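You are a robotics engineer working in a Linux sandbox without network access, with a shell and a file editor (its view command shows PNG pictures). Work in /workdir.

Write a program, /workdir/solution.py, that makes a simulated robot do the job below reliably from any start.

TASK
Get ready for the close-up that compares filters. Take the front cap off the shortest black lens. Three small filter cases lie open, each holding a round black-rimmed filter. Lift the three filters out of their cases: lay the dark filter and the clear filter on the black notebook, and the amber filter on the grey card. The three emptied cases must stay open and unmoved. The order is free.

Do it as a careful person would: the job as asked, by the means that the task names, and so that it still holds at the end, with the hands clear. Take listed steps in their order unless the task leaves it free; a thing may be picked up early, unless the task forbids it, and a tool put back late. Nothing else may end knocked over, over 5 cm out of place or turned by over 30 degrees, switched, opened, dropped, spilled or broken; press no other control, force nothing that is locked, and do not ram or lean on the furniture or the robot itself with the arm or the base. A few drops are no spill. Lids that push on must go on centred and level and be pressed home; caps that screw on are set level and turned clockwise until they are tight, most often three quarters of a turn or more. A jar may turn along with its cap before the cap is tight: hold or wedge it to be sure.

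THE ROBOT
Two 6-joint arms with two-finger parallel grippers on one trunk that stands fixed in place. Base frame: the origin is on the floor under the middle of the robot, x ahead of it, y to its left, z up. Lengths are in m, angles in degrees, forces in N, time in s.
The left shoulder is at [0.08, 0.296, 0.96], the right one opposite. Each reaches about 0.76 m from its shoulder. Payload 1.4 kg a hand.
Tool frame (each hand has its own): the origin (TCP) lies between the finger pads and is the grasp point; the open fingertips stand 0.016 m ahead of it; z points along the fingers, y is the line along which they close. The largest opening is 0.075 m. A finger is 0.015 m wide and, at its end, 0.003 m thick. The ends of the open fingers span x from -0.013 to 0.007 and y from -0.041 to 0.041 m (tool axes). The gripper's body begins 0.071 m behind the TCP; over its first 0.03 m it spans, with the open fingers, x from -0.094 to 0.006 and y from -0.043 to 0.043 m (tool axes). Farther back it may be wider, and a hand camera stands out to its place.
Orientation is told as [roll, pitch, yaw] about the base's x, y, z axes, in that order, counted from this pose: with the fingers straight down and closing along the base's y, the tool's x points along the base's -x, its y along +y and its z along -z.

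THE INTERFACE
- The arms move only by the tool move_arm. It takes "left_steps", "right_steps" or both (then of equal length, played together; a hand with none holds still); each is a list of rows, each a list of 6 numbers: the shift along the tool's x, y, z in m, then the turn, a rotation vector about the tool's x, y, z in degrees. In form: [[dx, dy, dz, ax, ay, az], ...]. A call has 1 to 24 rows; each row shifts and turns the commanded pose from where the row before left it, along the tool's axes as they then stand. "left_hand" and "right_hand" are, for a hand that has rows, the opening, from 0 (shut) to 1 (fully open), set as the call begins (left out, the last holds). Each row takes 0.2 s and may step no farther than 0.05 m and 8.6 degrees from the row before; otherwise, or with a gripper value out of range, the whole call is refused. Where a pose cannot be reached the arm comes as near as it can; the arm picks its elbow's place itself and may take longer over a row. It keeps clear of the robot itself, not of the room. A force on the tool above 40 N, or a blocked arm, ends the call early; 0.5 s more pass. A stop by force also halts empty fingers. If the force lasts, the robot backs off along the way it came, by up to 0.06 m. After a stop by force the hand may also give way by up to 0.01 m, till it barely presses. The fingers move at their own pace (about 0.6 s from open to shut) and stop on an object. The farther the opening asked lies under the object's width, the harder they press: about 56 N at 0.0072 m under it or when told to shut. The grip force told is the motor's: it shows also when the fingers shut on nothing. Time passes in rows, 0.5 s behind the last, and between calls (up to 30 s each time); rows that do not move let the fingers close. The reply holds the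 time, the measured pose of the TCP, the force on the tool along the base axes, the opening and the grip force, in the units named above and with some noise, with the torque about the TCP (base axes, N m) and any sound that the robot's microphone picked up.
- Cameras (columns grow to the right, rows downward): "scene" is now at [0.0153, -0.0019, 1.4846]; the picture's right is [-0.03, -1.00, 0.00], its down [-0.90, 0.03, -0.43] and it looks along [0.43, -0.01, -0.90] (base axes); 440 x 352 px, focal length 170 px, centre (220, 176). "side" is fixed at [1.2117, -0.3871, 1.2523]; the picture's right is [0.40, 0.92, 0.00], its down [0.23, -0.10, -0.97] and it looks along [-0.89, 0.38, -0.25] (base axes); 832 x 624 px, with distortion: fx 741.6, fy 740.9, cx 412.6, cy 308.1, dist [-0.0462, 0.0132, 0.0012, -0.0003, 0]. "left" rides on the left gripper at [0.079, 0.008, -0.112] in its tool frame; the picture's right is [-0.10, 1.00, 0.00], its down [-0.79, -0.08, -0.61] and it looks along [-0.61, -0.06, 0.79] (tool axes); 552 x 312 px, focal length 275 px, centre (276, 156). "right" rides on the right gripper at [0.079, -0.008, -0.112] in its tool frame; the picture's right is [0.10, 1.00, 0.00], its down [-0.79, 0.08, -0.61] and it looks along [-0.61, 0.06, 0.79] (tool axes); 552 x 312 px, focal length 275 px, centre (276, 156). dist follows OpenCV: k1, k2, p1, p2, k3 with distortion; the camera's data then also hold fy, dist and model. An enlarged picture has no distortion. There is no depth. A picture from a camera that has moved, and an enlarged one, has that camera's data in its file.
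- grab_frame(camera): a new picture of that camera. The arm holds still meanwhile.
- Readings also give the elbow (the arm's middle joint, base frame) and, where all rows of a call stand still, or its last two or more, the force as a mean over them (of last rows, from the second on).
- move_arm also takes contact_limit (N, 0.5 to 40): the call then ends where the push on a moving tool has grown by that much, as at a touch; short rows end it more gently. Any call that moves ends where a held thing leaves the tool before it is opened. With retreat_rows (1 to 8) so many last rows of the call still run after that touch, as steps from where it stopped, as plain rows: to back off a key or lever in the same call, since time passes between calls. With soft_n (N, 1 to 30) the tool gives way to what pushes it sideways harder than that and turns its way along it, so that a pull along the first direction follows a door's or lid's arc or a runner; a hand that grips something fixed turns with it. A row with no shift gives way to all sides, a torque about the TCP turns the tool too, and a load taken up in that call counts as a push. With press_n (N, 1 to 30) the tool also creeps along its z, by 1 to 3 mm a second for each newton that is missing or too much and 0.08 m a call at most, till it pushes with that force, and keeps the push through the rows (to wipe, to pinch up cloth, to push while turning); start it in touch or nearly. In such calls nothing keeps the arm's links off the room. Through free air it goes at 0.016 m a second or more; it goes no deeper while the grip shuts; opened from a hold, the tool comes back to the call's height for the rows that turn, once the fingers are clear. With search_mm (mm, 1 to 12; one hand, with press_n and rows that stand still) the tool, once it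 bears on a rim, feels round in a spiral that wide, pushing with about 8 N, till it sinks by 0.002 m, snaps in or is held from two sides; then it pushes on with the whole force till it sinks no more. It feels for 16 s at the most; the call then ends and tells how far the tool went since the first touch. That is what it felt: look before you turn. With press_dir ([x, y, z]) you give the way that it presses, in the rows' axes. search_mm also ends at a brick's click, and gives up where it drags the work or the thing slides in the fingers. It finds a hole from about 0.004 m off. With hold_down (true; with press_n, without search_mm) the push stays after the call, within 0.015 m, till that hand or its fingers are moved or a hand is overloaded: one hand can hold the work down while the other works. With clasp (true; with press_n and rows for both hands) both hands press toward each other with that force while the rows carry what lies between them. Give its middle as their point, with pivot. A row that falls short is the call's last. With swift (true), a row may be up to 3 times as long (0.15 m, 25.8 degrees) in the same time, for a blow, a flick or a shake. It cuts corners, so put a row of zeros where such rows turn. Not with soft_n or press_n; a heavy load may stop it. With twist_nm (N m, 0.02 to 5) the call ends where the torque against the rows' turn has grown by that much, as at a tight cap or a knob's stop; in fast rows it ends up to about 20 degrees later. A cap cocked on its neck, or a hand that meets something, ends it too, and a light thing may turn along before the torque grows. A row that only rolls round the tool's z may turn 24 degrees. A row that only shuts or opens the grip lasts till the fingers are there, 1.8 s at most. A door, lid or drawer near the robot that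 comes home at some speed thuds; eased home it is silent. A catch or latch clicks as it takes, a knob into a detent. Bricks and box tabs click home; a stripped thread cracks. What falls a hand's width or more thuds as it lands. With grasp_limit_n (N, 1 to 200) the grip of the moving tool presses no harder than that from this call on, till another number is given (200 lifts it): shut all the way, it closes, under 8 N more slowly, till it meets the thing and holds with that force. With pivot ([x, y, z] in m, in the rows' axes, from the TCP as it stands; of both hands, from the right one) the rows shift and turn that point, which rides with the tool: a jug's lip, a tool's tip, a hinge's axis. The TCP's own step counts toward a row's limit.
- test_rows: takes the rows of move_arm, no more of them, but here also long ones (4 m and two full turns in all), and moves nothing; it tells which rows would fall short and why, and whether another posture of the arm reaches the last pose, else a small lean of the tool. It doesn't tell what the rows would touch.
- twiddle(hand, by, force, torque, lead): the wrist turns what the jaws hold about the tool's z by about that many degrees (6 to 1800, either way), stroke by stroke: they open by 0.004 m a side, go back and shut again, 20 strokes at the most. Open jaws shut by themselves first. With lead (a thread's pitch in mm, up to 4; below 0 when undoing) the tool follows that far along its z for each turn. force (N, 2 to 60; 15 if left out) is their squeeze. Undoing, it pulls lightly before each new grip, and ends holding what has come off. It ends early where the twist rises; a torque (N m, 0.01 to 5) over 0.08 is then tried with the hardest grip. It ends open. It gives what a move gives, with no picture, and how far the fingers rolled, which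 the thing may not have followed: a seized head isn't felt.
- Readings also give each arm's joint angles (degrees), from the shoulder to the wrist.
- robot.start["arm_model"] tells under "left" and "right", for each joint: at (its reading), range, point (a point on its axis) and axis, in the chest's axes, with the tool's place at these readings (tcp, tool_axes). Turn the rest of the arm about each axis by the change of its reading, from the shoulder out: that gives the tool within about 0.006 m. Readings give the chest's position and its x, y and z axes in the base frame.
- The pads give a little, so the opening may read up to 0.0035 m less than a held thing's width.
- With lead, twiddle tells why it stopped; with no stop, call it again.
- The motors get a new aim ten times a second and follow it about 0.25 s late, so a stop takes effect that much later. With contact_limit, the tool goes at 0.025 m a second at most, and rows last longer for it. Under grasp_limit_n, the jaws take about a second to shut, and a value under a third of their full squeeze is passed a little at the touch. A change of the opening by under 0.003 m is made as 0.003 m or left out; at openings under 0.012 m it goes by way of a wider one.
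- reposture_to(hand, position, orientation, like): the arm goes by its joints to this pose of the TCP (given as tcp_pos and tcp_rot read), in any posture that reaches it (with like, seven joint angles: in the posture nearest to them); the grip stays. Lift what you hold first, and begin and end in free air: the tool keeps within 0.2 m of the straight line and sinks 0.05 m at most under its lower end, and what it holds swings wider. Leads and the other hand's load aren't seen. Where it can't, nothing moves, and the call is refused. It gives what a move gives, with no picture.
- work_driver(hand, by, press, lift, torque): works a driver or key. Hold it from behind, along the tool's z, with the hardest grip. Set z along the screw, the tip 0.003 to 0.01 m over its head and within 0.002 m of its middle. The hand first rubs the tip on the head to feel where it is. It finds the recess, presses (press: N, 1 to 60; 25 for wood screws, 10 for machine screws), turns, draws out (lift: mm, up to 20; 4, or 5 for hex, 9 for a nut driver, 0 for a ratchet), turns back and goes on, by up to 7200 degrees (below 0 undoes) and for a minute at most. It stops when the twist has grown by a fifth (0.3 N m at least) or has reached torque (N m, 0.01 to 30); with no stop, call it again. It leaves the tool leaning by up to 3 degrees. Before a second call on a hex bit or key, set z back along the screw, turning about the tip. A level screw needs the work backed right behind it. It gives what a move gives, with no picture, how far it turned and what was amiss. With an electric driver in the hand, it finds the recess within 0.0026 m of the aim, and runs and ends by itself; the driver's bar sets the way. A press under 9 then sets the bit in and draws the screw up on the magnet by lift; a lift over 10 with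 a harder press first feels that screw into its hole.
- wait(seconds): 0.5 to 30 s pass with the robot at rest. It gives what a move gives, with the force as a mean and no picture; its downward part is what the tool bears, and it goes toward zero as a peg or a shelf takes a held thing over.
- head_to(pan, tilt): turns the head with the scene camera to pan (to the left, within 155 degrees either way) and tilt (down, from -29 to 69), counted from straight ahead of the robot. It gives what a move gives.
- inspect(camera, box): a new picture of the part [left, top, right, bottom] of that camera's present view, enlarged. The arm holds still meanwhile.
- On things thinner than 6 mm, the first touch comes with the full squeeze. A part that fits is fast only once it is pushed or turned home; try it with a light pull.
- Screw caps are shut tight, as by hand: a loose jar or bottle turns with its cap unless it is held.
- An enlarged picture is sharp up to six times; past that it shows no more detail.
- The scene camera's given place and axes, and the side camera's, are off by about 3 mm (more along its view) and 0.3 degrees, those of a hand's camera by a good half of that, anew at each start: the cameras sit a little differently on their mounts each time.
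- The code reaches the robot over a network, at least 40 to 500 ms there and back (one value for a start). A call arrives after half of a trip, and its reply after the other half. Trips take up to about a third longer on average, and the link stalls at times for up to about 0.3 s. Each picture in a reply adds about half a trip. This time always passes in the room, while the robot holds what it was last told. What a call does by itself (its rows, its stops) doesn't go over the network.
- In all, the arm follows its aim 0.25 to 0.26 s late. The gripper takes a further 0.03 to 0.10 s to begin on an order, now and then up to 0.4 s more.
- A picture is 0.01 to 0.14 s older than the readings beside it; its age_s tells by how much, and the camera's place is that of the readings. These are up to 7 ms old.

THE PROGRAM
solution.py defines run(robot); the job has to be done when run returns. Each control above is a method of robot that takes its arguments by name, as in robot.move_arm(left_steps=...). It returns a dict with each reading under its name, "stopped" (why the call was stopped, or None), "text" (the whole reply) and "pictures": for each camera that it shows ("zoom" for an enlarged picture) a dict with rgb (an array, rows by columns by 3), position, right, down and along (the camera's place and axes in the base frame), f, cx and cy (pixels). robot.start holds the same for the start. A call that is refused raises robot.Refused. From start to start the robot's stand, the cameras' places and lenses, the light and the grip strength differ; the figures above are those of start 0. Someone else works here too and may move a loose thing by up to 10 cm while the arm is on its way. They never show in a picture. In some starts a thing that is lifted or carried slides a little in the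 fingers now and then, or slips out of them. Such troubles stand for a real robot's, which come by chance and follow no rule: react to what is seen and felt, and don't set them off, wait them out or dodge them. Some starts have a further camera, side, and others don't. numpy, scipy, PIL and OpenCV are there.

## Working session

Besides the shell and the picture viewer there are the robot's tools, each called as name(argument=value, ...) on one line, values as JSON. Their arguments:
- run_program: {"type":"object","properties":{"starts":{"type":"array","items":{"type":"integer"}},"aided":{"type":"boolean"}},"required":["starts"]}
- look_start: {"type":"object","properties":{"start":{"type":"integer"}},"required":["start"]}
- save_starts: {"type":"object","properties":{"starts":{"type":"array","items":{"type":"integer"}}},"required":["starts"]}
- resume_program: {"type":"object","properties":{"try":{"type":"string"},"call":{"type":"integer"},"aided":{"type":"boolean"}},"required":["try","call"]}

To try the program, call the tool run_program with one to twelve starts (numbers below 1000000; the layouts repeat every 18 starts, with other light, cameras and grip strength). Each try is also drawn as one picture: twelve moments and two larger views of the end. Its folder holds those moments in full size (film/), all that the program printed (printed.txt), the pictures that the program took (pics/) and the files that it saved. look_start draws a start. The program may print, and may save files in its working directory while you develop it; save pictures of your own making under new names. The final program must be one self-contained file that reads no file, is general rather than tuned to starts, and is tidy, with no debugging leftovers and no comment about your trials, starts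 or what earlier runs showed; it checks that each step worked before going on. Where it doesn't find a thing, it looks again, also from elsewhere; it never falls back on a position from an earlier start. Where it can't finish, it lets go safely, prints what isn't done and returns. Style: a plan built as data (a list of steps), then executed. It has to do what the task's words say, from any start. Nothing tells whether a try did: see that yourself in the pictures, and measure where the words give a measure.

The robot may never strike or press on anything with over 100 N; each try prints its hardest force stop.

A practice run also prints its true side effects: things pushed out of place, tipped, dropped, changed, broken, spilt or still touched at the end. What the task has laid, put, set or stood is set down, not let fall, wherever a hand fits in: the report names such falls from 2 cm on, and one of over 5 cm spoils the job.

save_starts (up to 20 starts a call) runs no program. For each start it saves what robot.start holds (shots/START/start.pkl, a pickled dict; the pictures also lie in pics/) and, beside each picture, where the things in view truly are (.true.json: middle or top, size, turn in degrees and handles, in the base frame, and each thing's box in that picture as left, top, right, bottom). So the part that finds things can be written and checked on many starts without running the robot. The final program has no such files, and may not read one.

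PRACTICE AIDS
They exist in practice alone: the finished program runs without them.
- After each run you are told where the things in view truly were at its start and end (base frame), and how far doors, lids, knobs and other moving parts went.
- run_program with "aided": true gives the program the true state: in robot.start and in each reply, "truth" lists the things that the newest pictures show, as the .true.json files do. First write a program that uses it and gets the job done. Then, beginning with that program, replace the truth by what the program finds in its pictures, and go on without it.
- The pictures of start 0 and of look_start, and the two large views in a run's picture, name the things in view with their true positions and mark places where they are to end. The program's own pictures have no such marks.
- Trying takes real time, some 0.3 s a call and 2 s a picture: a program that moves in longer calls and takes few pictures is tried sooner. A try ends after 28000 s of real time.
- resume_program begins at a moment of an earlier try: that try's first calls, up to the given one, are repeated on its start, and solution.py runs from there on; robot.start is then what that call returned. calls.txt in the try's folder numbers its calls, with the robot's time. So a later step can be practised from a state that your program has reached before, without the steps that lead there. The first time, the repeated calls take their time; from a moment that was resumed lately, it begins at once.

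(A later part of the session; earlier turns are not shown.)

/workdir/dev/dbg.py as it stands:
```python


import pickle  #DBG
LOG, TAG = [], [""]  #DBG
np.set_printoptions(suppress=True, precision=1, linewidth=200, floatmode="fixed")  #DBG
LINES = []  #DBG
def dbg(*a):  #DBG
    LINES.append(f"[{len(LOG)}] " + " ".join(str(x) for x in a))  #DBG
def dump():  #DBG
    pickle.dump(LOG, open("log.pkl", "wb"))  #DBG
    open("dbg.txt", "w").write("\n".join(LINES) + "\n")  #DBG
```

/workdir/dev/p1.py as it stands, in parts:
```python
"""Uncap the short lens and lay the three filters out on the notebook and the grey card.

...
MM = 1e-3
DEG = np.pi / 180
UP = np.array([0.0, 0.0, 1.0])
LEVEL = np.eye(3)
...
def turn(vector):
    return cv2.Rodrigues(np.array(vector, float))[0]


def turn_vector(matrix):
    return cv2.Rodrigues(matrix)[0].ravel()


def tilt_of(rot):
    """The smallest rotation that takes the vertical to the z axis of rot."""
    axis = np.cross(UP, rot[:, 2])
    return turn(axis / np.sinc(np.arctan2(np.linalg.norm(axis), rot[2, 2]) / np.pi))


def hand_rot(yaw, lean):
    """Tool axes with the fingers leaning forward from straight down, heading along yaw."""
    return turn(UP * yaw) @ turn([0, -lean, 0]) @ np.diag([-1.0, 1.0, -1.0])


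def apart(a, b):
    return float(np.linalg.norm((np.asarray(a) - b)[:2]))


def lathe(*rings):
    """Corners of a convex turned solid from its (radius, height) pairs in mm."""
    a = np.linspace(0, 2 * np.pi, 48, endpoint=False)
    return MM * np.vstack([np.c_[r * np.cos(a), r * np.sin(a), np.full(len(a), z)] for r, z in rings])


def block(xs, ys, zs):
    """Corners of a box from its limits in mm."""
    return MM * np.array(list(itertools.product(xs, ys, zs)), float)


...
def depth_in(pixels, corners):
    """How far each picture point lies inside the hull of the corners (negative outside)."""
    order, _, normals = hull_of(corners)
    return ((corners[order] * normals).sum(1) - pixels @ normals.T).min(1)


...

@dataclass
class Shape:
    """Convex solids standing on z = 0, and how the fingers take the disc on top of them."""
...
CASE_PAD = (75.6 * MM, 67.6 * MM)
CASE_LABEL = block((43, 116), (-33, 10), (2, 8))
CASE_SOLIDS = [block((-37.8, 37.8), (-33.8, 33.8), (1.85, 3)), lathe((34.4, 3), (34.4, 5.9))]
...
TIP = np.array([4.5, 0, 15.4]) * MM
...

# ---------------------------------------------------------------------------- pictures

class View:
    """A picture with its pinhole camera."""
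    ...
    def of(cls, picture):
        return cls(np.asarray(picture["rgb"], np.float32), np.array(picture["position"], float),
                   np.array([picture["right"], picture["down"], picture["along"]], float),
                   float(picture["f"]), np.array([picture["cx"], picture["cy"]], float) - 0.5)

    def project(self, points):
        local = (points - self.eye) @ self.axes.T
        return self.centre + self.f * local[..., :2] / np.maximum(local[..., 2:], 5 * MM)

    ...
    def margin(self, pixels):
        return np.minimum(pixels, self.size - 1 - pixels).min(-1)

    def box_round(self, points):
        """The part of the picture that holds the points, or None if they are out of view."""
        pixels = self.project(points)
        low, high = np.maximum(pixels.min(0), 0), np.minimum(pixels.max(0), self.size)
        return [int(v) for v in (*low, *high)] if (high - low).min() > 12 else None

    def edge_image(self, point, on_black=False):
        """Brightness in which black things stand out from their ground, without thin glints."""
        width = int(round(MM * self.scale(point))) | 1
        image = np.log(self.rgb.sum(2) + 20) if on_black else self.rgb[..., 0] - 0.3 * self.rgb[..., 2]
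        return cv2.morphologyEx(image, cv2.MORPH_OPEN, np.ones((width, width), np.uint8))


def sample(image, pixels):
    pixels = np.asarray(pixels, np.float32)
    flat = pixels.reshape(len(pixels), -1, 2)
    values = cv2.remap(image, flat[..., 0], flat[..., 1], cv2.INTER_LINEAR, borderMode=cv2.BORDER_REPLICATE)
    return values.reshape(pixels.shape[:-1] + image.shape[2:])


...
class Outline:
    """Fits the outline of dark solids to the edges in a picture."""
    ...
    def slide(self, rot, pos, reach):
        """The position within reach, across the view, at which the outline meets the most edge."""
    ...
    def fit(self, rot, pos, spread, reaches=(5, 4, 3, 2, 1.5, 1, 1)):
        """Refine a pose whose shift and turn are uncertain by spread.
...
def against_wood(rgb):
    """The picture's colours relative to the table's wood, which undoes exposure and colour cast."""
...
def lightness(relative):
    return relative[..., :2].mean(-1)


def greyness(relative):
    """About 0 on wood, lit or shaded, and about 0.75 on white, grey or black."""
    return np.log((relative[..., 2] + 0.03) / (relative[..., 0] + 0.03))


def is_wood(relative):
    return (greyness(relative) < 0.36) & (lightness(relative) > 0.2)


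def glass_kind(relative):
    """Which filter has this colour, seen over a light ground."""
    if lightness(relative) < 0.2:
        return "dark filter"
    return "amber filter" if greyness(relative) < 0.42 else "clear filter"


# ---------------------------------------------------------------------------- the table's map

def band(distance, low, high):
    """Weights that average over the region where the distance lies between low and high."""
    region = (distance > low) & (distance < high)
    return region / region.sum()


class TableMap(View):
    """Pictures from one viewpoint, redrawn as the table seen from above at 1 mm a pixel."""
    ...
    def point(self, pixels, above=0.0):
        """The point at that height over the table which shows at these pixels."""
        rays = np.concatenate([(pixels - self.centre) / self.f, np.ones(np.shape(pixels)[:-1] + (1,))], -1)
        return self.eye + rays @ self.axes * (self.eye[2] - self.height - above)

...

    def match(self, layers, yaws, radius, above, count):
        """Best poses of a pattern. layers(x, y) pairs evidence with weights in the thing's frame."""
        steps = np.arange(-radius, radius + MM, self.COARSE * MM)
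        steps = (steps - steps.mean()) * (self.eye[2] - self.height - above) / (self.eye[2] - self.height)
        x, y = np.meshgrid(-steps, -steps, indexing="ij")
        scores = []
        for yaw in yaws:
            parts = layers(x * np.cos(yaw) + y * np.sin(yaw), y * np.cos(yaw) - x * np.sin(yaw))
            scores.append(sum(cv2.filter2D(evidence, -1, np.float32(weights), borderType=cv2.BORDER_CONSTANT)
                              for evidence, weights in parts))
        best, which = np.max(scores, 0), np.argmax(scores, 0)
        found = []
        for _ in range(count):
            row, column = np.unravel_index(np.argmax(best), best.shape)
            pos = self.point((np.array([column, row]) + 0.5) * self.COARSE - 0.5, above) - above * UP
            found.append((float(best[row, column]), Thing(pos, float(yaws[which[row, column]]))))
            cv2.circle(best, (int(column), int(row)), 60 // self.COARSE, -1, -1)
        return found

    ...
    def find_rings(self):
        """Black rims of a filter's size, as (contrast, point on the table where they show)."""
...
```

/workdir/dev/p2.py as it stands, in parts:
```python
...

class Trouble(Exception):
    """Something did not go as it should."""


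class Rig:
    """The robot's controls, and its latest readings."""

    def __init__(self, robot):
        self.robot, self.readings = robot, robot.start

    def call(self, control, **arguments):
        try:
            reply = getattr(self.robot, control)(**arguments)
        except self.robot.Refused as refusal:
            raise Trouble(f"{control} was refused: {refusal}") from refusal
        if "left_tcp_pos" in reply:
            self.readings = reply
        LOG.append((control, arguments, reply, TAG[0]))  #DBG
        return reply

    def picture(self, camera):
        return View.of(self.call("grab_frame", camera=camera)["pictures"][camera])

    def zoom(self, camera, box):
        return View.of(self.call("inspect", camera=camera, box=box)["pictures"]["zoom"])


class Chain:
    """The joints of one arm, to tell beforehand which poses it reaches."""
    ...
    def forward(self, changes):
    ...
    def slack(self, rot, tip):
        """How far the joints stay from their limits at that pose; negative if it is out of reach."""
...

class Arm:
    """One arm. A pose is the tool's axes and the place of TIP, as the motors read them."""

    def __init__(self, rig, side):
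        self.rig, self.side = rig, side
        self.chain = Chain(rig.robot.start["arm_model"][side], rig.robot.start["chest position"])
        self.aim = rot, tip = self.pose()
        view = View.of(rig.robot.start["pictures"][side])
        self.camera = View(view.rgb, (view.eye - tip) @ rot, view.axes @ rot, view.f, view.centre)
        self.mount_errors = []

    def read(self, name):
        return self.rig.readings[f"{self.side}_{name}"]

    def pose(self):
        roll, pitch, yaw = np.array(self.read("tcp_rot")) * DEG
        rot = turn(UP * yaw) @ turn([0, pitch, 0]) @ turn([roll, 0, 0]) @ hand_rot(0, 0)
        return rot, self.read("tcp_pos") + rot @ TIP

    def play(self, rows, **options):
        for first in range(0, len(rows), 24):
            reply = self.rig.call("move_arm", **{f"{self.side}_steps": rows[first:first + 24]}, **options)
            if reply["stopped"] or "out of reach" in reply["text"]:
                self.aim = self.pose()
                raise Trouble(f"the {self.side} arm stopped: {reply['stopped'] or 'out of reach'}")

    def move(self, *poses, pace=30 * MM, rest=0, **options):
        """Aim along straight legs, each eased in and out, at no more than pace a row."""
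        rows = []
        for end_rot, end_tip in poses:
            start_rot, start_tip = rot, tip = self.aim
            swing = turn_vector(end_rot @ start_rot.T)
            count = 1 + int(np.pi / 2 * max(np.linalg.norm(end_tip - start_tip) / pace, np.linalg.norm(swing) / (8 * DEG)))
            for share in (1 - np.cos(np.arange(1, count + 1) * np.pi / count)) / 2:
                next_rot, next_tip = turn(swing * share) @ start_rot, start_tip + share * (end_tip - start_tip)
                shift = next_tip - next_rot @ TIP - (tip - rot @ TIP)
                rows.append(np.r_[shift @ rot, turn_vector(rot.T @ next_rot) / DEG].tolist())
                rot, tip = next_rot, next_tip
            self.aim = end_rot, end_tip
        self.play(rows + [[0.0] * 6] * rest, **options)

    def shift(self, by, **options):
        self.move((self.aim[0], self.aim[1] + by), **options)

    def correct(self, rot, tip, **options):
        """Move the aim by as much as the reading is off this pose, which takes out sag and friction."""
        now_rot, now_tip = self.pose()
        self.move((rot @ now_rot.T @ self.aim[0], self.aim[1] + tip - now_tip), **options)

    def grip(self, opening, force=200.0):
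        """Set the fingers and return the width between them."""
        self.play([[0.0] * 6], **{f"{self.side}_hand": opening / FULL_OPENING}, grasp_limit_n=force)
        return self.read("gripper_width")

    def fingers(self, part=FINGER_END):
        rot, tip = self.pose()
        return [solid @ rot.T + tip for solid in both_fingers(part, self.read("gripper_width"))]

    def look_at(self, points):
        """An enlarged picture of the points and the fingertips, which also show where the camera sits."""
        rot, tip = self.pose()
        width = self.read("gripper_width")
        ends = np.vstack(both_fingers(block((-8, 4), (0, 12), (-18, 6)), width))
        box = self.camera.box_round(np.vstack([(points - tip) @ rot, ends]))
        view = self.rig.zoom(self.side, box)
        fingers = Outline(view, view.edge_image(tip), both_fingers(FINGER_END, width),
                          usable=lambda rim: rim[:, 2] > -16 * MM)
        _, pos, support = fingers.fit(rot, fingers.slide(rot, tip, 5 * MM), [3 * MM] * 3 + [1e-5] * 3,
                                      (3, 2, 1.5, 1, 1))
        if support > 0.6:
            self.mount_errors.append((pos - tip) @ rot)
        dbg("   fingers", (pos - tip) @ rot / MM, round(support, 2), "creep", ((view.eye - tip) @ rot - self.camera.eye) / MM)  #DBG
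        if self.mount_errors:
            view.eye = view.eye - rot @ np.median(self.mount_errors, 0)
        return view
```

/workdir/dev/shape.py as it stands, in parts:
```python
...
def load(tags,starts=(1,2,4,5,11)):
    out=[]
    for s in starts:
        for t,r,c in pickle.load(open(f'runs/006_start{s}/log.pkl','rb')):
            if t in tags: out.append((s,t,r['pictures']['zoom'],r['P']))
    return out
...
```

```bash
cd /workdir && cat > /tmp/j1.py <<'E'
import pickle,sys
exec(open('dev/p1.py').read()); exec(open('dev/dbg.py').read()); exec(open('dev/p2.py').read())
L=pickle.load(open(sys.argv[1]+'/log.pkl','rb')); st=pickle.load(open('shots/%s/start.pkl'%sys.argv[2],'rb'))
class Rb: start=st
rig=Rig(Rb); arms={s:Arm(rig,s) for s in('left','right')}
def ik(c,rot,tip):
    ch=np.zeros(6)
    for _ in range(40):
        r,t,J=c.forward(ch); e=np.r_[tip-t,turn_vector(rot@r.T)]
        s=np.linalg.solve(J.T@J+1e-6*np.eye(6),J.T@e); ch+=s*min(1,.4/(abs(s).max()+1e-12))
    return (c.angles+ch)/DEG
np.set_printoptions(precision=2)
prev={}
for i,(c,a,r,t) in enumerate(L,1):
    if c!='move_arm': continue
    rig.readings=r
    for s,arm in arms.items():
        if s+'_steps' in a:
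            rot,tip=arm.aim; tcp=tip-rot@TIP
            for row in a[s+'_steps']:
                tcp=tcp+rot@row[:3]; rot=rot@turn(np.array(row[3:])*DEG)
            arm.aim=(rot,tcp+rot@TIP)
            if r['stopped']: arm.aim=arm.pose()
            qa=ik(arm.chain,*arm.aim); qm=ik(arm.chain,*arm.pose())
            if int(sys.argv[3])<=i<=int(sys.argv[4]) and s in prev: print(i,'daim',qa-prev[s][0],'dq',qm-prev[s][1],'lag',qa-qm)
            prev[s]=(qa,qm)
E
python3 /tmp/j1.py runs/007_start0 0 8 51; python3 /tmp/j1.py runs/007_start0 0 60 72
```

```text
8 daim [ 55.24  21.10  -8.75 -19.25  -7.19 -12.98] dq [ 55.06  21.54  -9.57 -19.11  -6.77 -12.72] lag [ 0.05 -0.04  0.33 -0.43 -0.62 -0.47]
10 daim [ 0.95  6.90 -2.97 -4.67 -1.68  1.11] dq [ 0.78  6.30 -2.33 -4.44 -1.75  0.48] lag [ 0.22  0.56 -0.32 -0.65 -0.54  0.17]
12 daim [ 0.20  0.78  1.48 -2.40  0.21  0.59] dq [ 0.21  0.76  0.70 -2.51  0.04  0.15] lag [ 0.21  0.59  0.46 -0.54 -0.38  0.60]
14 daim [-0.14 -0.12  1.07 -0.25 -0.11  0.43] dq [-0.02  0.09  1.33 -0.72 -0.01  1.02] lag [ 0.09  0.37  0.19 -0.06 -0.48  0.01]
16 daim [-0.22 -0.26 -0.20  0.46 -0.09 -0.71] dq [-0.16  0.01 -0.08  0.19 -0.04 -0.33] lag [ 0.03  0.10  0.08  0.21 -0.53 -0.37]
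18 daim [-0.05 -0.08  0.85 -0.93 -0.06 -0.36] dq [ 0.05 -0.03  0.55 -0.50 -0.02 -0.22] lag [-0.07  0.05  0.38 -0.22 -0.57 -0.51]
19 daim [-0.09  0.04  0.69 -0.90 -0.04 -0.13] dq [-0.05  0.06  0.15 -0.32  0.05 -0.03] lag [-0.10  0.03  0.93 -0.79 -0.66 -0.60]
20 daim [-0.03  0.01  0.69 -0.76 -0.09 -0.09] dq [-0.10 -0.07  0.97 -1.19 -0.48 -0.14] lag [-0.03  0.11  0.65 -0.37 -0.26 -0.55]
21 daim [0.08 0.14 0.05 0.04 0.40 0.06] dq [ 0.07  0.01 -0.01 -0.00  0.04 -0.11] lag [-0.02  0.24  0.71 -0.32  0.10 -0.37]
22 daim [0.01 0.14 0.06 0.04 0.36 0.17] dq [-0.03 -0.05  0.16 -0.20 -0.04 -0.01] lag [ 0.01  0.43  0.62 -0.09  0.50 -0.19]
24 daim [0.00 0.00 0.00 0.00 0.00 0.00] dq [ 0.05  0.09 -0.09  0.06  0.19 -0.05] lag [-0.03  0.34  0.71 -0.14  0.30 -0.14]
25 daim [0.00 0.00 0.00 0.00 0.00 0.00] dq [-0.02  0.02 -0.05  0.03 -0.01 -0.01] lag [-0.02  0.33  0.75 -0.17  0.31 -0.13]
27 daim [-0.02 -0.17 -0.68  0.85 -0.01 -0.01] dq [-0.01 -0.03  0.00  0.03 -0.01 -0.01] lag [-0.02  0.19  0.07  0.64  0.31 -0.13]
28 daim [-0.02 -0.15 -0.70  0.85 -0.01 -0.01] dq [-0.03  0.03 -0.50  1.42 -0.04 -0.07] lag [-0.00  0.01 -0.12  0.07  0.34 -0.07]
29 daim [-0.02 -0.14 -0.71  0.86 -0.01 -0.01] dq [ 0.01 -0.08 -0.63  0.93 -0.04 -0.02] lag [-0.03 -0.05 -0.20 -0.00  0.37 -0.07]
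30 daim [-0.02 -0.13 -0.73  0.86 -0.01 -0.01] dq [-0.02  0.03 -0.61  0.76  0.09  0.05] lag [-0.03 -0.21 -0.33  0.10  0.28 -0.13]
31 daim [-0.02 -0.12 -0.75  0.87 -0.01 -0.01] dq [-0.03 -0.06 -0.50  0.79 -0.06 -0.05] lag [-0.02 -0.27 -0.57  0.18  0.33 -0.09]
32 daim [-0.02 -0.10 -0.77  0.87 -0.01 -0.01] dq [-0.02  0.06 -1.10  1.04 -0.01 -0.01] lag [-0.02 -0.44 -0.23  0.01  0.33 -0.09]
33 daim [-0.02 -0.09 -0.78  0.87 -0.01 -0.01] dq [-0.01 -0.01 -0.68  0.89  0.05 -0.03] lag [-0.03 -0.51 -0.34 -0.00  0.27 -0.08]
35 daim [-15.70  -5.09   7.40  -2.93  -1.38  -2.55] dq [-15.48  -4.98   6.83  -2.52  -0.71  -2.54] lag [-0.26 -0.62  0.23 -0.41 -0.40 -0.08]
37 daim [-0.00  0.07  0.48 -0.55 -0.00  0.00] dq [-0.08 -0.06  0.65 -0.55 -0.13 -0.08] lag [-0.17 -0.49  0.05 -0.41 -0.26 -0.00]
38 daim [-0.00  0.07  0.47 -0.55 -0.00  0.00] dq [ 0.04  0.05  0.44 -0.51  0.07 -0.05] lag [-0.22 -0.46  0.08 -0.45 -0.33  0.04]
39 daim [-0.00  0.08  0.46 -0.54 -0.00  0.00] dq [-0.05 -0.09  0.48 -0.57 -0.08 -0.02] lag [-0.16 -0.29  0.07 -0.42 -0.25  0.06]
40 daim [-0.00  0.09  0.46 -0.54 -0.00  0.00] dq [ 0.04  0.07  0.12 -0.33  0.08  0.06] lag [-0.20 -0.28  0.40 -0.63 -0.33  0.01]
41 daim [-0.00  0.09  0.45 -0.54 -0.00  0.00] dq [-0.05 -0.06  0.60 -0.73 -0.08 -0.02] lag [-0.15 -0.13  0.25 -0.45 -0.25  0.02]
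42 daim [-0.00  0.10  0.45 -0.54 -0.00  0.00] dq [ 0.00  0.06  0.54 -0.50  0.03 -0.01] lag [-0.15 -0.09  0.16 -0.49 -0.28  0.04]
43 daim [-0.00  0.10  0.44 -0.54 -0.00  0.00] dq [ 0.04 -0.03  0.31 -0.51  0.05  0.07] lag [-0.19  0.04  0.29 -0.52 -0.33 -0.03]
44 daim [-0.00  0.11  0.43 -0.54 -0.00  0.00] dq [ 0.00  0.03  0.32 -0.56 -0.01 -0.05] lag [-0.19  0.11  0.41 -0.50 -0.32  0.02]
45 daim [-0.00  0.11  0.43 -0.54 -0.00  0.00] dq [-0.02 -0.00  0.44 -0.44 -0.01 -0.02] lag [-0.16  0.22  0.39 -0.60 -0.31  0.04]
46 daim [-0.00  0.11  0.42 -0.54 -0.00  0.00] dq [-0.01  0.01  0.59 -0.60 -0.00 -0.01] lag [-0.15  0.33  0.22 -0.54 -0.31  0.05]
47 daim [-0.00  0.12  0.42 -0.54 -0.00  0.00] dq [-0.02  0.01  0.20 -0.53 -0.01  0.03] lag [-0.13  0.44  0.44 -0.55 -0.30  0.02]
48 daim [-0.00  0.12  0.41 -0.53 -0.00  0.00] dq [-0.01  0.03  0.04 -0.25 -0.11 -0.07] lag [-0.12  0.54  0.80 -0.84 -0.19  0.08]
49 daim [ 0.00 -0.20 -0.66  0.86  0.00 -0.00] dq [-0.02 -0.01 -0.03  0.03  0.04  0.07] lag [-0.10  0.35  0.17 -0.01 -0.23  0.01]
50 daim [0.00 0.00 0.00 0.00 0.00 0.00] dq [ 0.01 -0.00  0.00 -0.00  0.01  0.01] lag [-0.12  0.36  0.17 -0.00 -0.24 -0.00]
51 daim [ 0.00 -1.07 -5.44  6.51  0.00 -0.00] dq [-0.01 -0.05 -4.87  6.21 -0.04 -0.05] lag [-0.10 -0.67 -0.40  0.30 -0.20  0.05]
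61 daim [-1.20  6.34 -3.07 -2.91 -0.68 -1.49] dq [-0.94  5.89 -2.25 -2.82 -0.27 -1.35] lag [-0.03  0.91 -1.04 -0.03 -0.40 -0.35]
63 daim [-0.61  0.24  2.02 -2.53 -0.64 -0.42] dq [-0.58  0.63  0.58 -2.23 -0.63 -0.72] lag [-0.05  0.52  0.40 -0.33 -0.40 -0.05]
65 daim [-0.15 -0.07  0.94  0.11 -0.22  0.25] dq [-0.17  0.05  0.89 -0.21 -0.34  0.09] lag [-0.03  0.40  0.45 -0.01 -0.28  0.10]
67 daim [-0.11  0.22 -0.63  0.95 -0.13  0.13] dq [-0.06 -0.02  0.11  0.09 -0.10 -0.02] lag [-0.08  0.63 -0.29  0.85 -0.31  0.25]
69 daim [-0.03  0.39 -0.05  0.24 -0.09  0.19] dq [-0.19  0.38 -0.08  0.76 -0.33  0.22] lag [ 0.07  0.64 -0.26  0.33 -0.07  0.22]
70 daim [ 0.17 -0.09  0.95 -1.34  0.25 -0.01] dq [ 0.09  0.15  0.82 -1.06  0.08  0.07] lag [ 0.15  0.39 -0.13  0.05  0.09  0.14]
71 daim [ 0.09 -0.33  0.95 -1.02  0.18 -0.07] dq [ 0.04 -0.02  0.08 -0.14  0.06  0.02] lag [ 0.20  0.09  0.74 -0.83  0.21  0.05]
72 daim [ 0.05 -0.30  0.87 -0.88  0.12 -0.09] dq [ 0.09 -0.04  1.56 -1.53 -0.01 -0.01] lag [ 0.17 -0.17  0.05 -0.19  0.34 -0.02]
```

```bash
cd /workdir && cat > dev/mont.py <<'E'
import cv2,numpy as np,sys,glob
d=sys.argv[1]; ims=[]
for n in sys.argv[2:]:
    f=glob.glob(f'{d}/pics/{int(n):03d}_*.png')[0]; a=cv2.imread(f); b=np.zeros((352 if a.shape[0]>320 else 312,552,3),np.uint8); a=a[:352,:552]; b[:a.shape[0],:a.shape[1]]=a
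    b=(255*(b/255.)**0.75).astype(np.uint8); cv2.putText(b,n,(3,14),0,.5,(0,0,255),1); ims.append(b)
rows=[]
for i in range(0,len(ims),2):
    p=ims[i:i+2]
    if len(p)<2: p.append(p[0]*0)
    h=max(x.shape[0] for x in p); rows.append(np.hstack([np.pad(x,((0,h-x.shape[0]),(0,0),(0,0))) for x in p]))
cv2.imwrite('/tmp/m.png',np.vstack(rows))
E
python3 dev/mont.py runs/007_start0 31 41 164 176 230 245 88 44
```

```text
(no output)
```

View /tmp/m.png

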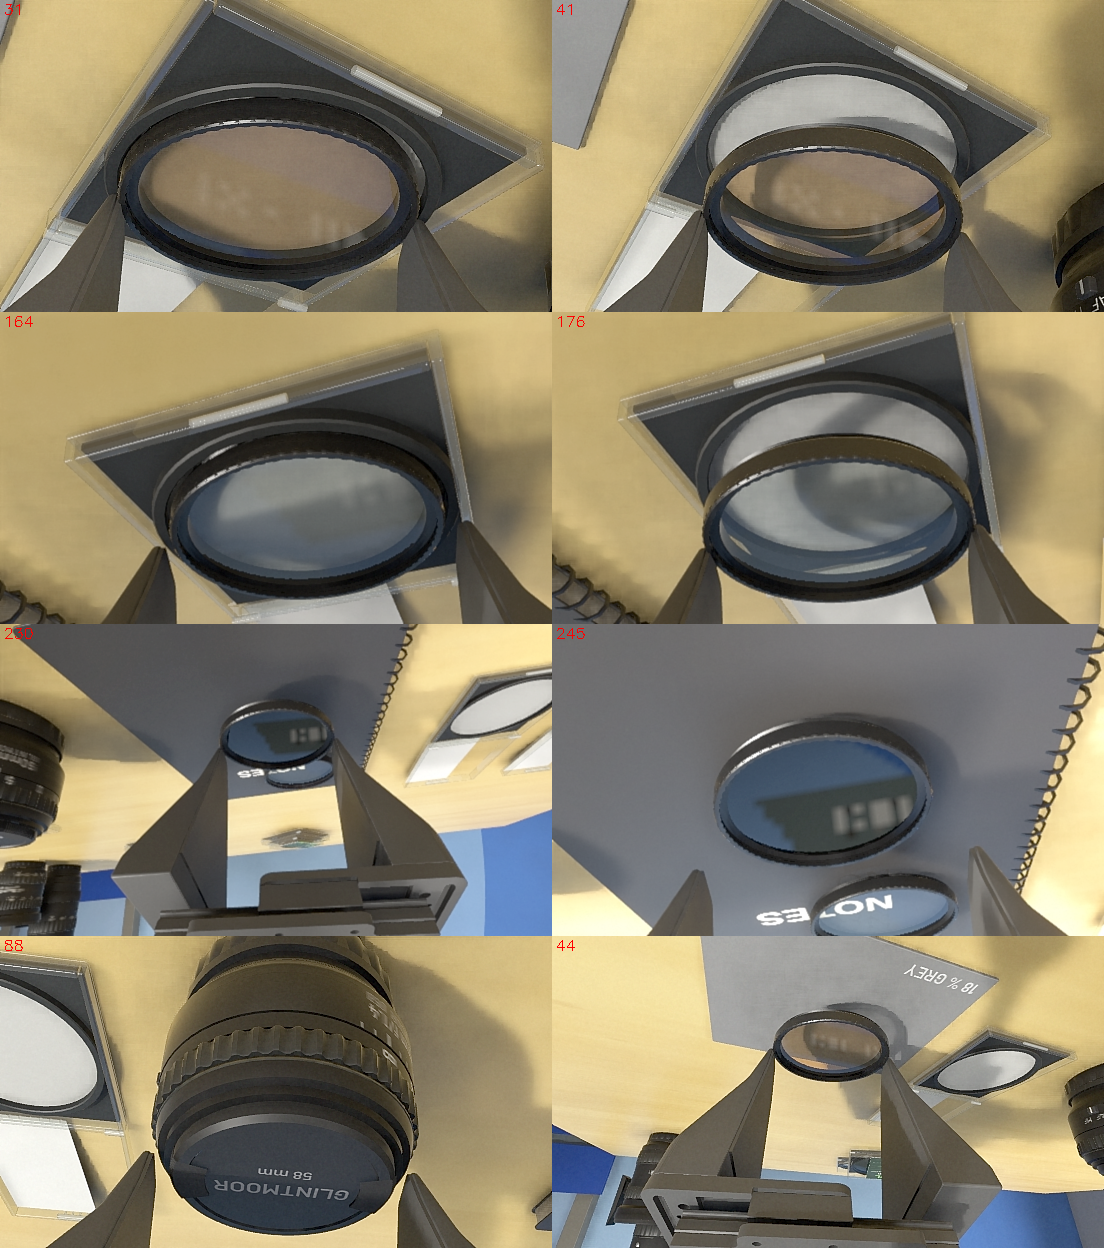

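```bash
cd /workdir && cat > dev/maps.py <<'E'
import pickle,sys
exec(open('dev/p1.py').read())
np.set_printoptions(suppress=True,precision=3,linewidth=200)
def maps(d):
    L=pickle.load(open(d+'/log.pkl','rb')); out=[];cur=[]
    for c,a,r,t in L:
        if c=='inspect' and a['camera']=='scene': cur.append(View.of(r['pictures']['zoom']))
        elif cur: out.append(cur); cur=[]
    if cur: out.append(cur)
    return out
if __name__=='__main__':
    ms=maps(sys.argv[1]); ims=[]
    for k in sys.argv[2:]:
        M=TableMap(ms[int(k)],0.9)
        ims.append((255*np.clip(M.rgb*[200,165,95]/255,0,1)**0.6).astype(np.uint8)[100:450,130:1130])
        print([(round(a,2),np.round(M.point(p,.007)[:2],3).tolist()) for a,p in M.find_rings()])
    cv2.imwrite('/tmp/m.png',np.vstack(ims)[...,::-1])
E
python3 dev/maps.py runs/007_start0 2 3 4
```

```text
[(1.23, [0.498, -0.336]), (0.81, [0.518, 0.362]), (0.51, [0.514, 0.265]), (0.24, [0.443, -0.055]), (0.17, [0.502, 0.38]), (0.15, [0.467, -0.057]), (0.15, [0.502, -0.057]), (0.14, [0.579, 0.057]), (0.12, [0.498, 0.348]), (0.12, [0.471, -0.295])]
[(1.22, [0.498, -0.336]), (0.79, [0.518, 0.362]), (0.5, [0.552, 0.125]), (0.24, [0.443, -0.055]), (0.17, [0.578, 0.152]), (0.16, [0.502, -0.057]), (0.16, [0.502, 0.38]), (0.15, [0.467, -0.057]), (0.14, [0.578, 0.055]), (0.13, [0.498, 0.348])]
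[(1.21, [0.498, -0.336]), (0.7, [0.475, 0.113]), (0.51, [0.552, 0.125]), (0.25, [0.443, -0.055]), (0.17, [0.578, 0.152]), (0.15, [0.502, -0.057]), (0.15, [0.467, -0.057]), (0.15, [0.578, 0.055]), (0.12, [0.579, 0.105]), (0.11, [0.473, -0.295])]
```

View /tmp/m.png

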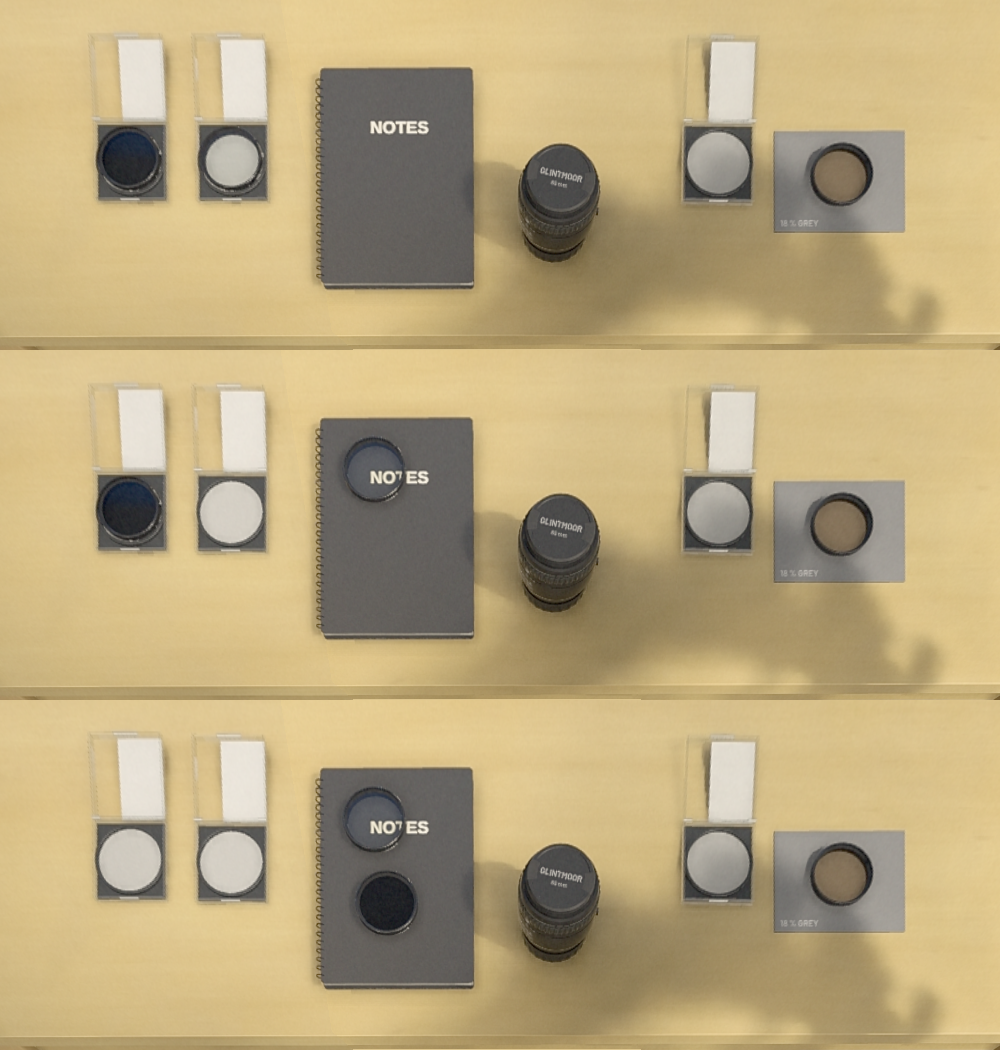

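```bash
cd /workdir && python3 - <<'E'
s=open('dev/p1.py').read()
a=s.index("@dataclass\nclass Shape:"); b=s.index("# ---------------------------------------------------------------------------- pictures")
s=s[:a]+'''@dataclass(eq=False)
class Shape:
    """Convex solids standing on z = 0. For a disc: where open fingertips come to rest beside it."""
    solids: list
    ledge: float = 0.0
    opening: float = 0.0

    @property
    def top(self):
        return max(solid[:, 2].max() for solid in self.solids)


DISC_RADIUS, DISC_HEIGHT = 30.2 * MM, 7.3 * MM
LENS_RADIUS = 38 * MM
CASE_PAD = (75.6 * MM, 67.6 * MM)
CASE_LABEL = block((43, 116), (-33, 10), (2, 8))

OPEN_CASE = Shape([block((-39, 118), (-36, 36), (0, 11))])
CASED_FILTER = Shape([block((-37.8, 37.8), (-33.8, 33.8), (1.85, 3)), lathe((34.4, 3), (34.4, 5.9)),
                      lathe((30.2, 5), (30.2, 10.3))], 6.5 * MM, 66 * MM)
CAPPED_LENS = Shape([lathe((33.5, 0), (33.5, 14)), lathe((31, 14), (36.6, 23), (36.6, 44)),
                     lathe((36.9, 44.5), (36.9, 53.6)), lathe((35.2, 53), (35.2, 58), (34.3, 59.8)),
                     lathe((32.4, 59), (32.4, 63)), lathe((30, 63), (30, 66.9), (27.5, 69))], 63 * MM, 63 * MM)
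LOOSE_FILTER = Shape([lathe((29, 0), (30.2, 2), (30.2, 7.3))], 0.0, 70 * MM)
LOOSE_CAP = Shape([lathe((28.5, 0), (30, 2), (30, 5.9), (27.5, 8))], 0.0, 70 * MM)
BOARDS = {"notebook": Shape([block((-105, 105), (-75, 75), (0, 13))]),
          "grey card": Shape([block((-65, 65), (-50, 50), (0, 2))])}

DARK, CLEAR, AMBER, CAP = "dark filter", "clear filter", "amber filter", "front cap"
FILTERS = (DARK, CLEAR, AMBER)

# The hand in its tool frame. TIP lies midway between the lowest corners of the leaning fingers.
TIP = np.array([4.5, 0, 15.4]) * MM
FULL_OPENING = 75 * MM
FINGER_END = MM * np.array([[4.5, 0, 15.4], [-6.4, 0, 15.5], [-29.3, 0, -10.4], [4.5, 0, -10.4],
                            [4.5, 2.76, 15.4], [4.5, 7.38, -10.4]]) - TIP
FINGER_ROOT = np.vstack([FINGER_END[[2, 3, 5]], block((-75, 5), (0, 28), (-70, -58)) - TIP])
HAND_BODY = block((-94, 6), (-65, 65), (-101, -64)) - TIP
HAND_CAMERA = block((64, 100), (-26, 26), (-140, -100)) - TIP


def both_fingers(part, opening):
    return [(part + [0, opening / 2, 0]) * [1, side, 1] for side in (1, -1)]


HAND_POINTS = np.array([a + share * (b - a)
                        for solid in both_fingers(FINGER_ROOT, FULL_OPENING) + [HAND_BODY, HAND_CAMERA]
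                        for a, b in itertools.combinations(solid, 2) for share in np.linspace(0, 1, 5)])


@dataclass(eq=False)
class Thing:
    """A shape at a pose: pos is the middle of its foot."""
    shape: Shape
    pos: np.ndarray
    rot: np.ndarray = field(default_factory=lambda: LEVEL)

    @property
    def corners(self):
        return np.vstack(self.shape.solids) @ self.rot.T + self.pos

    @property
    def top(self):
        return self.pos[2] + self.shape.top

    @property
    def yaw(self):
        return np.arctan2(self.rot[1, 0], self.rot[0, 0])

    def inside(self, points):
        """How far points lie within the footprint, seen from above (negative outside)."""
        return depth_in(np.atleast_2d(points)[:, :2], self.corners[:, :2])


'''+s[b:]
s=s.replace('''    return "amber filter" if greyness(relative) < 0.42 else "clear filter"''','''    return AMBER if greyness(relative) < 0.42 else CLEAR''').replace('''        return "dark filter"\n''','''        return DARK\n''')
a=s.index("    def match(self")
s=s[:a]+'''    def match(self, shape, layers, yaws, radius, count):
        """Best poses of a pattern. layers(x, y) pairs evidence with weights in the shape's frame."""
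        above = shape.top / 2
        steps = np.arange(-radius, radius + MM, self.COARSE * MM)
        steps = (steps - steps.mean()) * (self.eye[2] - self.height - above) / (self.eye[2] - self.height)
        x, y = np.meshgrid(-steps, -steps, indexing="ij")
        scores = []
        for yaw in yaws:
            parts = layers(x * np.cos(yaw) + y * np.sin(yaw), y * np.cos(yaw) - x * np.sin(yaw))
            scores.append(sum(cv2.filter2D(evidence, -1, np.float32(weights), borderType=cv2.BORDER_CONSTANT)
                              for evidence, weights in parts))
        best, which = np.max(scores, 0), np.argmax(scores, 0)
        found = []
        for _ in range(count):
            row, column = np.unravel_index(np.argmax(best), best.shape)
            pos = self.point((np.array([column, row]) + 0.5) * self.COARSE - 0.5, above) - above * UP
            found.append((float(best[row, column]), Thing(shape, pos, turn(UP * yaws[which[row, column]]))))
            cv2.circle(best, (int(column), int(row)), 60 // self.COARSE, -1, -1)
        return found

    def refine(self, thing, reach=0.0):
        """The thing moved on the table to where its outline fits best, and how well it fits."""
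        outline = Outline(self, self.rgb[..., 0] - 0.15 * self.rgb[..., 2], thing.shape.solids)
        pos = outline.slide(thing.rot, thing.pos, reach) if reach else thing.pos
        rot, pos, support = outline.fit(thing.rot, pos, [4 * MM] * 2 + [1e-5] * 3 + [4 * DEG], (3, 3, 2))
        return Thing(thing.shape, pos, rot), support

    def find_board(self, name, ignore):
        shape, light = BOARDS[name], lightness(self.smooth)
        shade = light < 0.5 if name == "notebook" else (light > 0.22) & (light < 1.05)
        inside, other = self.evidence(~self.wood & shade), self.evidence(~self.wood, ignore)
        half = shape.solids[0].max(0)

        def layers(x, y):
            out = np.maximum(abs(x) - half[0], abs(y) - half[1])
            return [(inside, 0.3 * band(out, -1, 0)),
                    (other, 0.3 * band(out, -10 * MM, 0) - 0.4 * band(out, 0, 10 * MM))]

        (score, board), = self.match(shape, layers, np.arange(-88, 92, 4) * DEG, 0.15, 1)
        dbg("  board", name, round(score, 2))  #DBG
        return board if score > 0.55 else None

    def find_cases(self):
        light = lightness(self.smooth)
        black = self.evidence(~self.wood & (light < 0.36))
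        white = self.evidence(~self.wood & (light > 0.42))
        low, high = CASE_LABEL.min(0), CASE_LABEL.max(0)

        def layers(x, y):
            out = np.maximum(abs(x) - CASE_PAD[0] / 2, abs(y) - CASE_PAD[1] / 2)
            pad = np.maximum(out, DISC_RADIUS - np.hypot(x, y))
            label = np.maximum(np.maximum(low[0] - x, x - high[0]), np.maximum(low[1] - y, y - high[1]))
            return [(black, 0.4 * band(pad, -1, 0) - 0.25 * band(out, 3 * MM, 11 * MM)),
                    (white, 0.25 * band(label, -1, 0) - 0.1 * band(label, 3 * MM, 11 * MM))]

        cases = []
        for score, rough in self.match(CASED_FILTER, layers, np.arange(-180, 180, 6) * DEG, 0.135, len(FILTERS)):
            dbg("  case", round(score, 2))  #DBG
            if score > 0.5:
                fine, support = self.refine(rough)
                case = fine if support > 0.4 else rough
                cases.append(Thing(OPEN_CASE, case.pos, case.rot))
        return cases

    def find_lens(self, ignore):
        """The short lens; a taller one does not fit its outline."""
        black = self.evidence(~self.wood & (lightness(self.smooth) < 0.3), ignore)
        blobs = self.match(CAPPED_LENS, lambda x, y: [(black, band(np.hypot(x, y), -1, LENS_RADIUS))], [0], 0.05, 4)
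        fits = [self.refine(blob, 25 * MM) for score, blob in blobs if score > 0.4]
        lens, support = max(fits, key=lambda fit: fit[1], default=(None, 0.0))
        dbg("  lens", round(support, 2))  #DBG
        return Thing(CAPPED_LENS, lens.pos) if support > 0.45 else None

    def find_rims(self):
        """Pixels on which a black rim of a filter's size is centred."""
        light = cv2.GaussianBlur(np.log(lightness(self.rgb) + 0.02), (0, 0), 0.8)
        light[~self.known] = np.nan
        pad, step = 45, 2
        padded = np.pad(light, pad, constant_values=np.nan)

        def at(radius, angle):
            row, column = pad + round(radius * np.sin(angle)), pad + round(radius * np.cos(angle))
            return padded[row:row + len(light):step, column:column + light.shape[1]:step]

        contrast = [np.mean([(at(35, a) + at(37, a) - at(28, a) - at(29, a)) / 2
                             for a in (sector + np.array([-7.5, 0, 7.5])) * DEG], 0)
                    for sector in np.arange(0, 360, 22.5)]
        score = np.float32(np.sort(np.nan_to_num(contrast), 0)[2:9].mean(0))
        rims = []
        while score.max() > 0.28 and len(rims) < 10:
            row, column = np.unravel_index(np.argmax(score), score.shape)
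            rims.append(np.array([column, row], float) * step)
            dbg("  rim", round(float(score.max()), 2), self.point(rims[-1])[:2] / MM)  #DBG
            cv2.circle(score, (int(column), int(row)), 25 // step, -1, -1)
        return rims

    def colour(self, pixel, inner, outer):
        """The middling colour of an annulus round a pixel; its radii are in mm."""
        a = np.arange(0, 360, 7.5) * DEG
        ring = pixel + np.linspace(inner, outer, 8)[:, None, None] * np.c_[np.cos(a), np.sin(a)]
        return np.median(sample(self.rgb, ring).reshape(-1, 3), 0)

    def bare_spots(self):
        """Points of the table with room for a disc and the fingers, well away from its edge."""
        room = cv2.distanceTransform(np.uint8(self.wood), cv2.DIST_L2, 5) * MM
        edge = cv2.distanceTransform(np.pad(np.uint8(self.known), 1), cv2.DIST_L2, 5)[1:-1, 1:-1] * MM
        return self.ground[::10, ::10][((room > DISC_RADIUS + 18 * MM) & (edge > 85 * MM))[::10, ::10]]
'''
a=s.index("def glass_kind"); b=s.index("# ---------------------------------------------------------------------------- the table's map")
s=s[:a]+'''def disc_kinds(face, ground):
    """Which discs may show this colour when they lie on a ground of that colour."""
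    if lightness(face) < min(0.25, 0.55 * lightness(ground)):
        return DARK, CAP
    return (AMBER,) if greyness(face) < greyness(ground) - 0.33 else (CLEAR,)


'''+s[b:]
s=s.replace('''CASE_LABEL = block''','''CASE_FLOOR = np.array([0.95, 1.12, 1.85])\nCASE_LABEL = block''')
open('dev/p1.py','w').write(s)

s=open('dev/p2.py').read()
s=s.replace('''    """The robot's controls, and its latest readings."""

    def __init__(self, robot):
        self.robot, self.readings = robot, robot.start
''','''    """The robot's controls, its latest readings and its arms."""

    def __init__(self, robot):
        self.robot, self.readings = robot, robot.start
        self.arms = [Arm(self, "left", 1), Arm(self, "right", -1)]
''')
a=s.index("class Arm:")
s=s[:a]+'''class Arm:
    """One arm. A pose is the tool's axes and the place of TIP, as the motors read them.

    The readings are some degrees and millimetres off. tilt and offset tell how the room showed
    in them when the hand camera last fitted something level.
    """

    def __init__(self, rig, side, sign):
        self.rig, self.side, self.sign = rig, side, sign
        self.chain = Chain(rig.robot.start["arm_model"][side], rig.robot.start["chest position"])
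        self.aim = rot, tip = self.pose()
        view = View.of(rig.robot.start["pictures"][side])
        self.camera = View(view.rgb, (view.eye - tip) @ rot, view.axes @ rot, view.f, view.centre)
        self.mount_errors = []
        self.tilt, self.offset = LEVEL, np.zeros(3)

    def read(self, name):
        return self.rig.readings[f"{self.side}_{name}"]

    def pose(self):
        roll, pitch, yaw = np.array(self.read("tcp_rot")) * DEG
        rot = turn(UP * yaw) @ turn([0, pitch, 0]) @ turn([roll, 0, 0]) @ hand_rot(0, 0)
        return rot, self.read("tcp_pos") + rot @ TIP

    @property
    def tip(self):
        return self.pose()[1]

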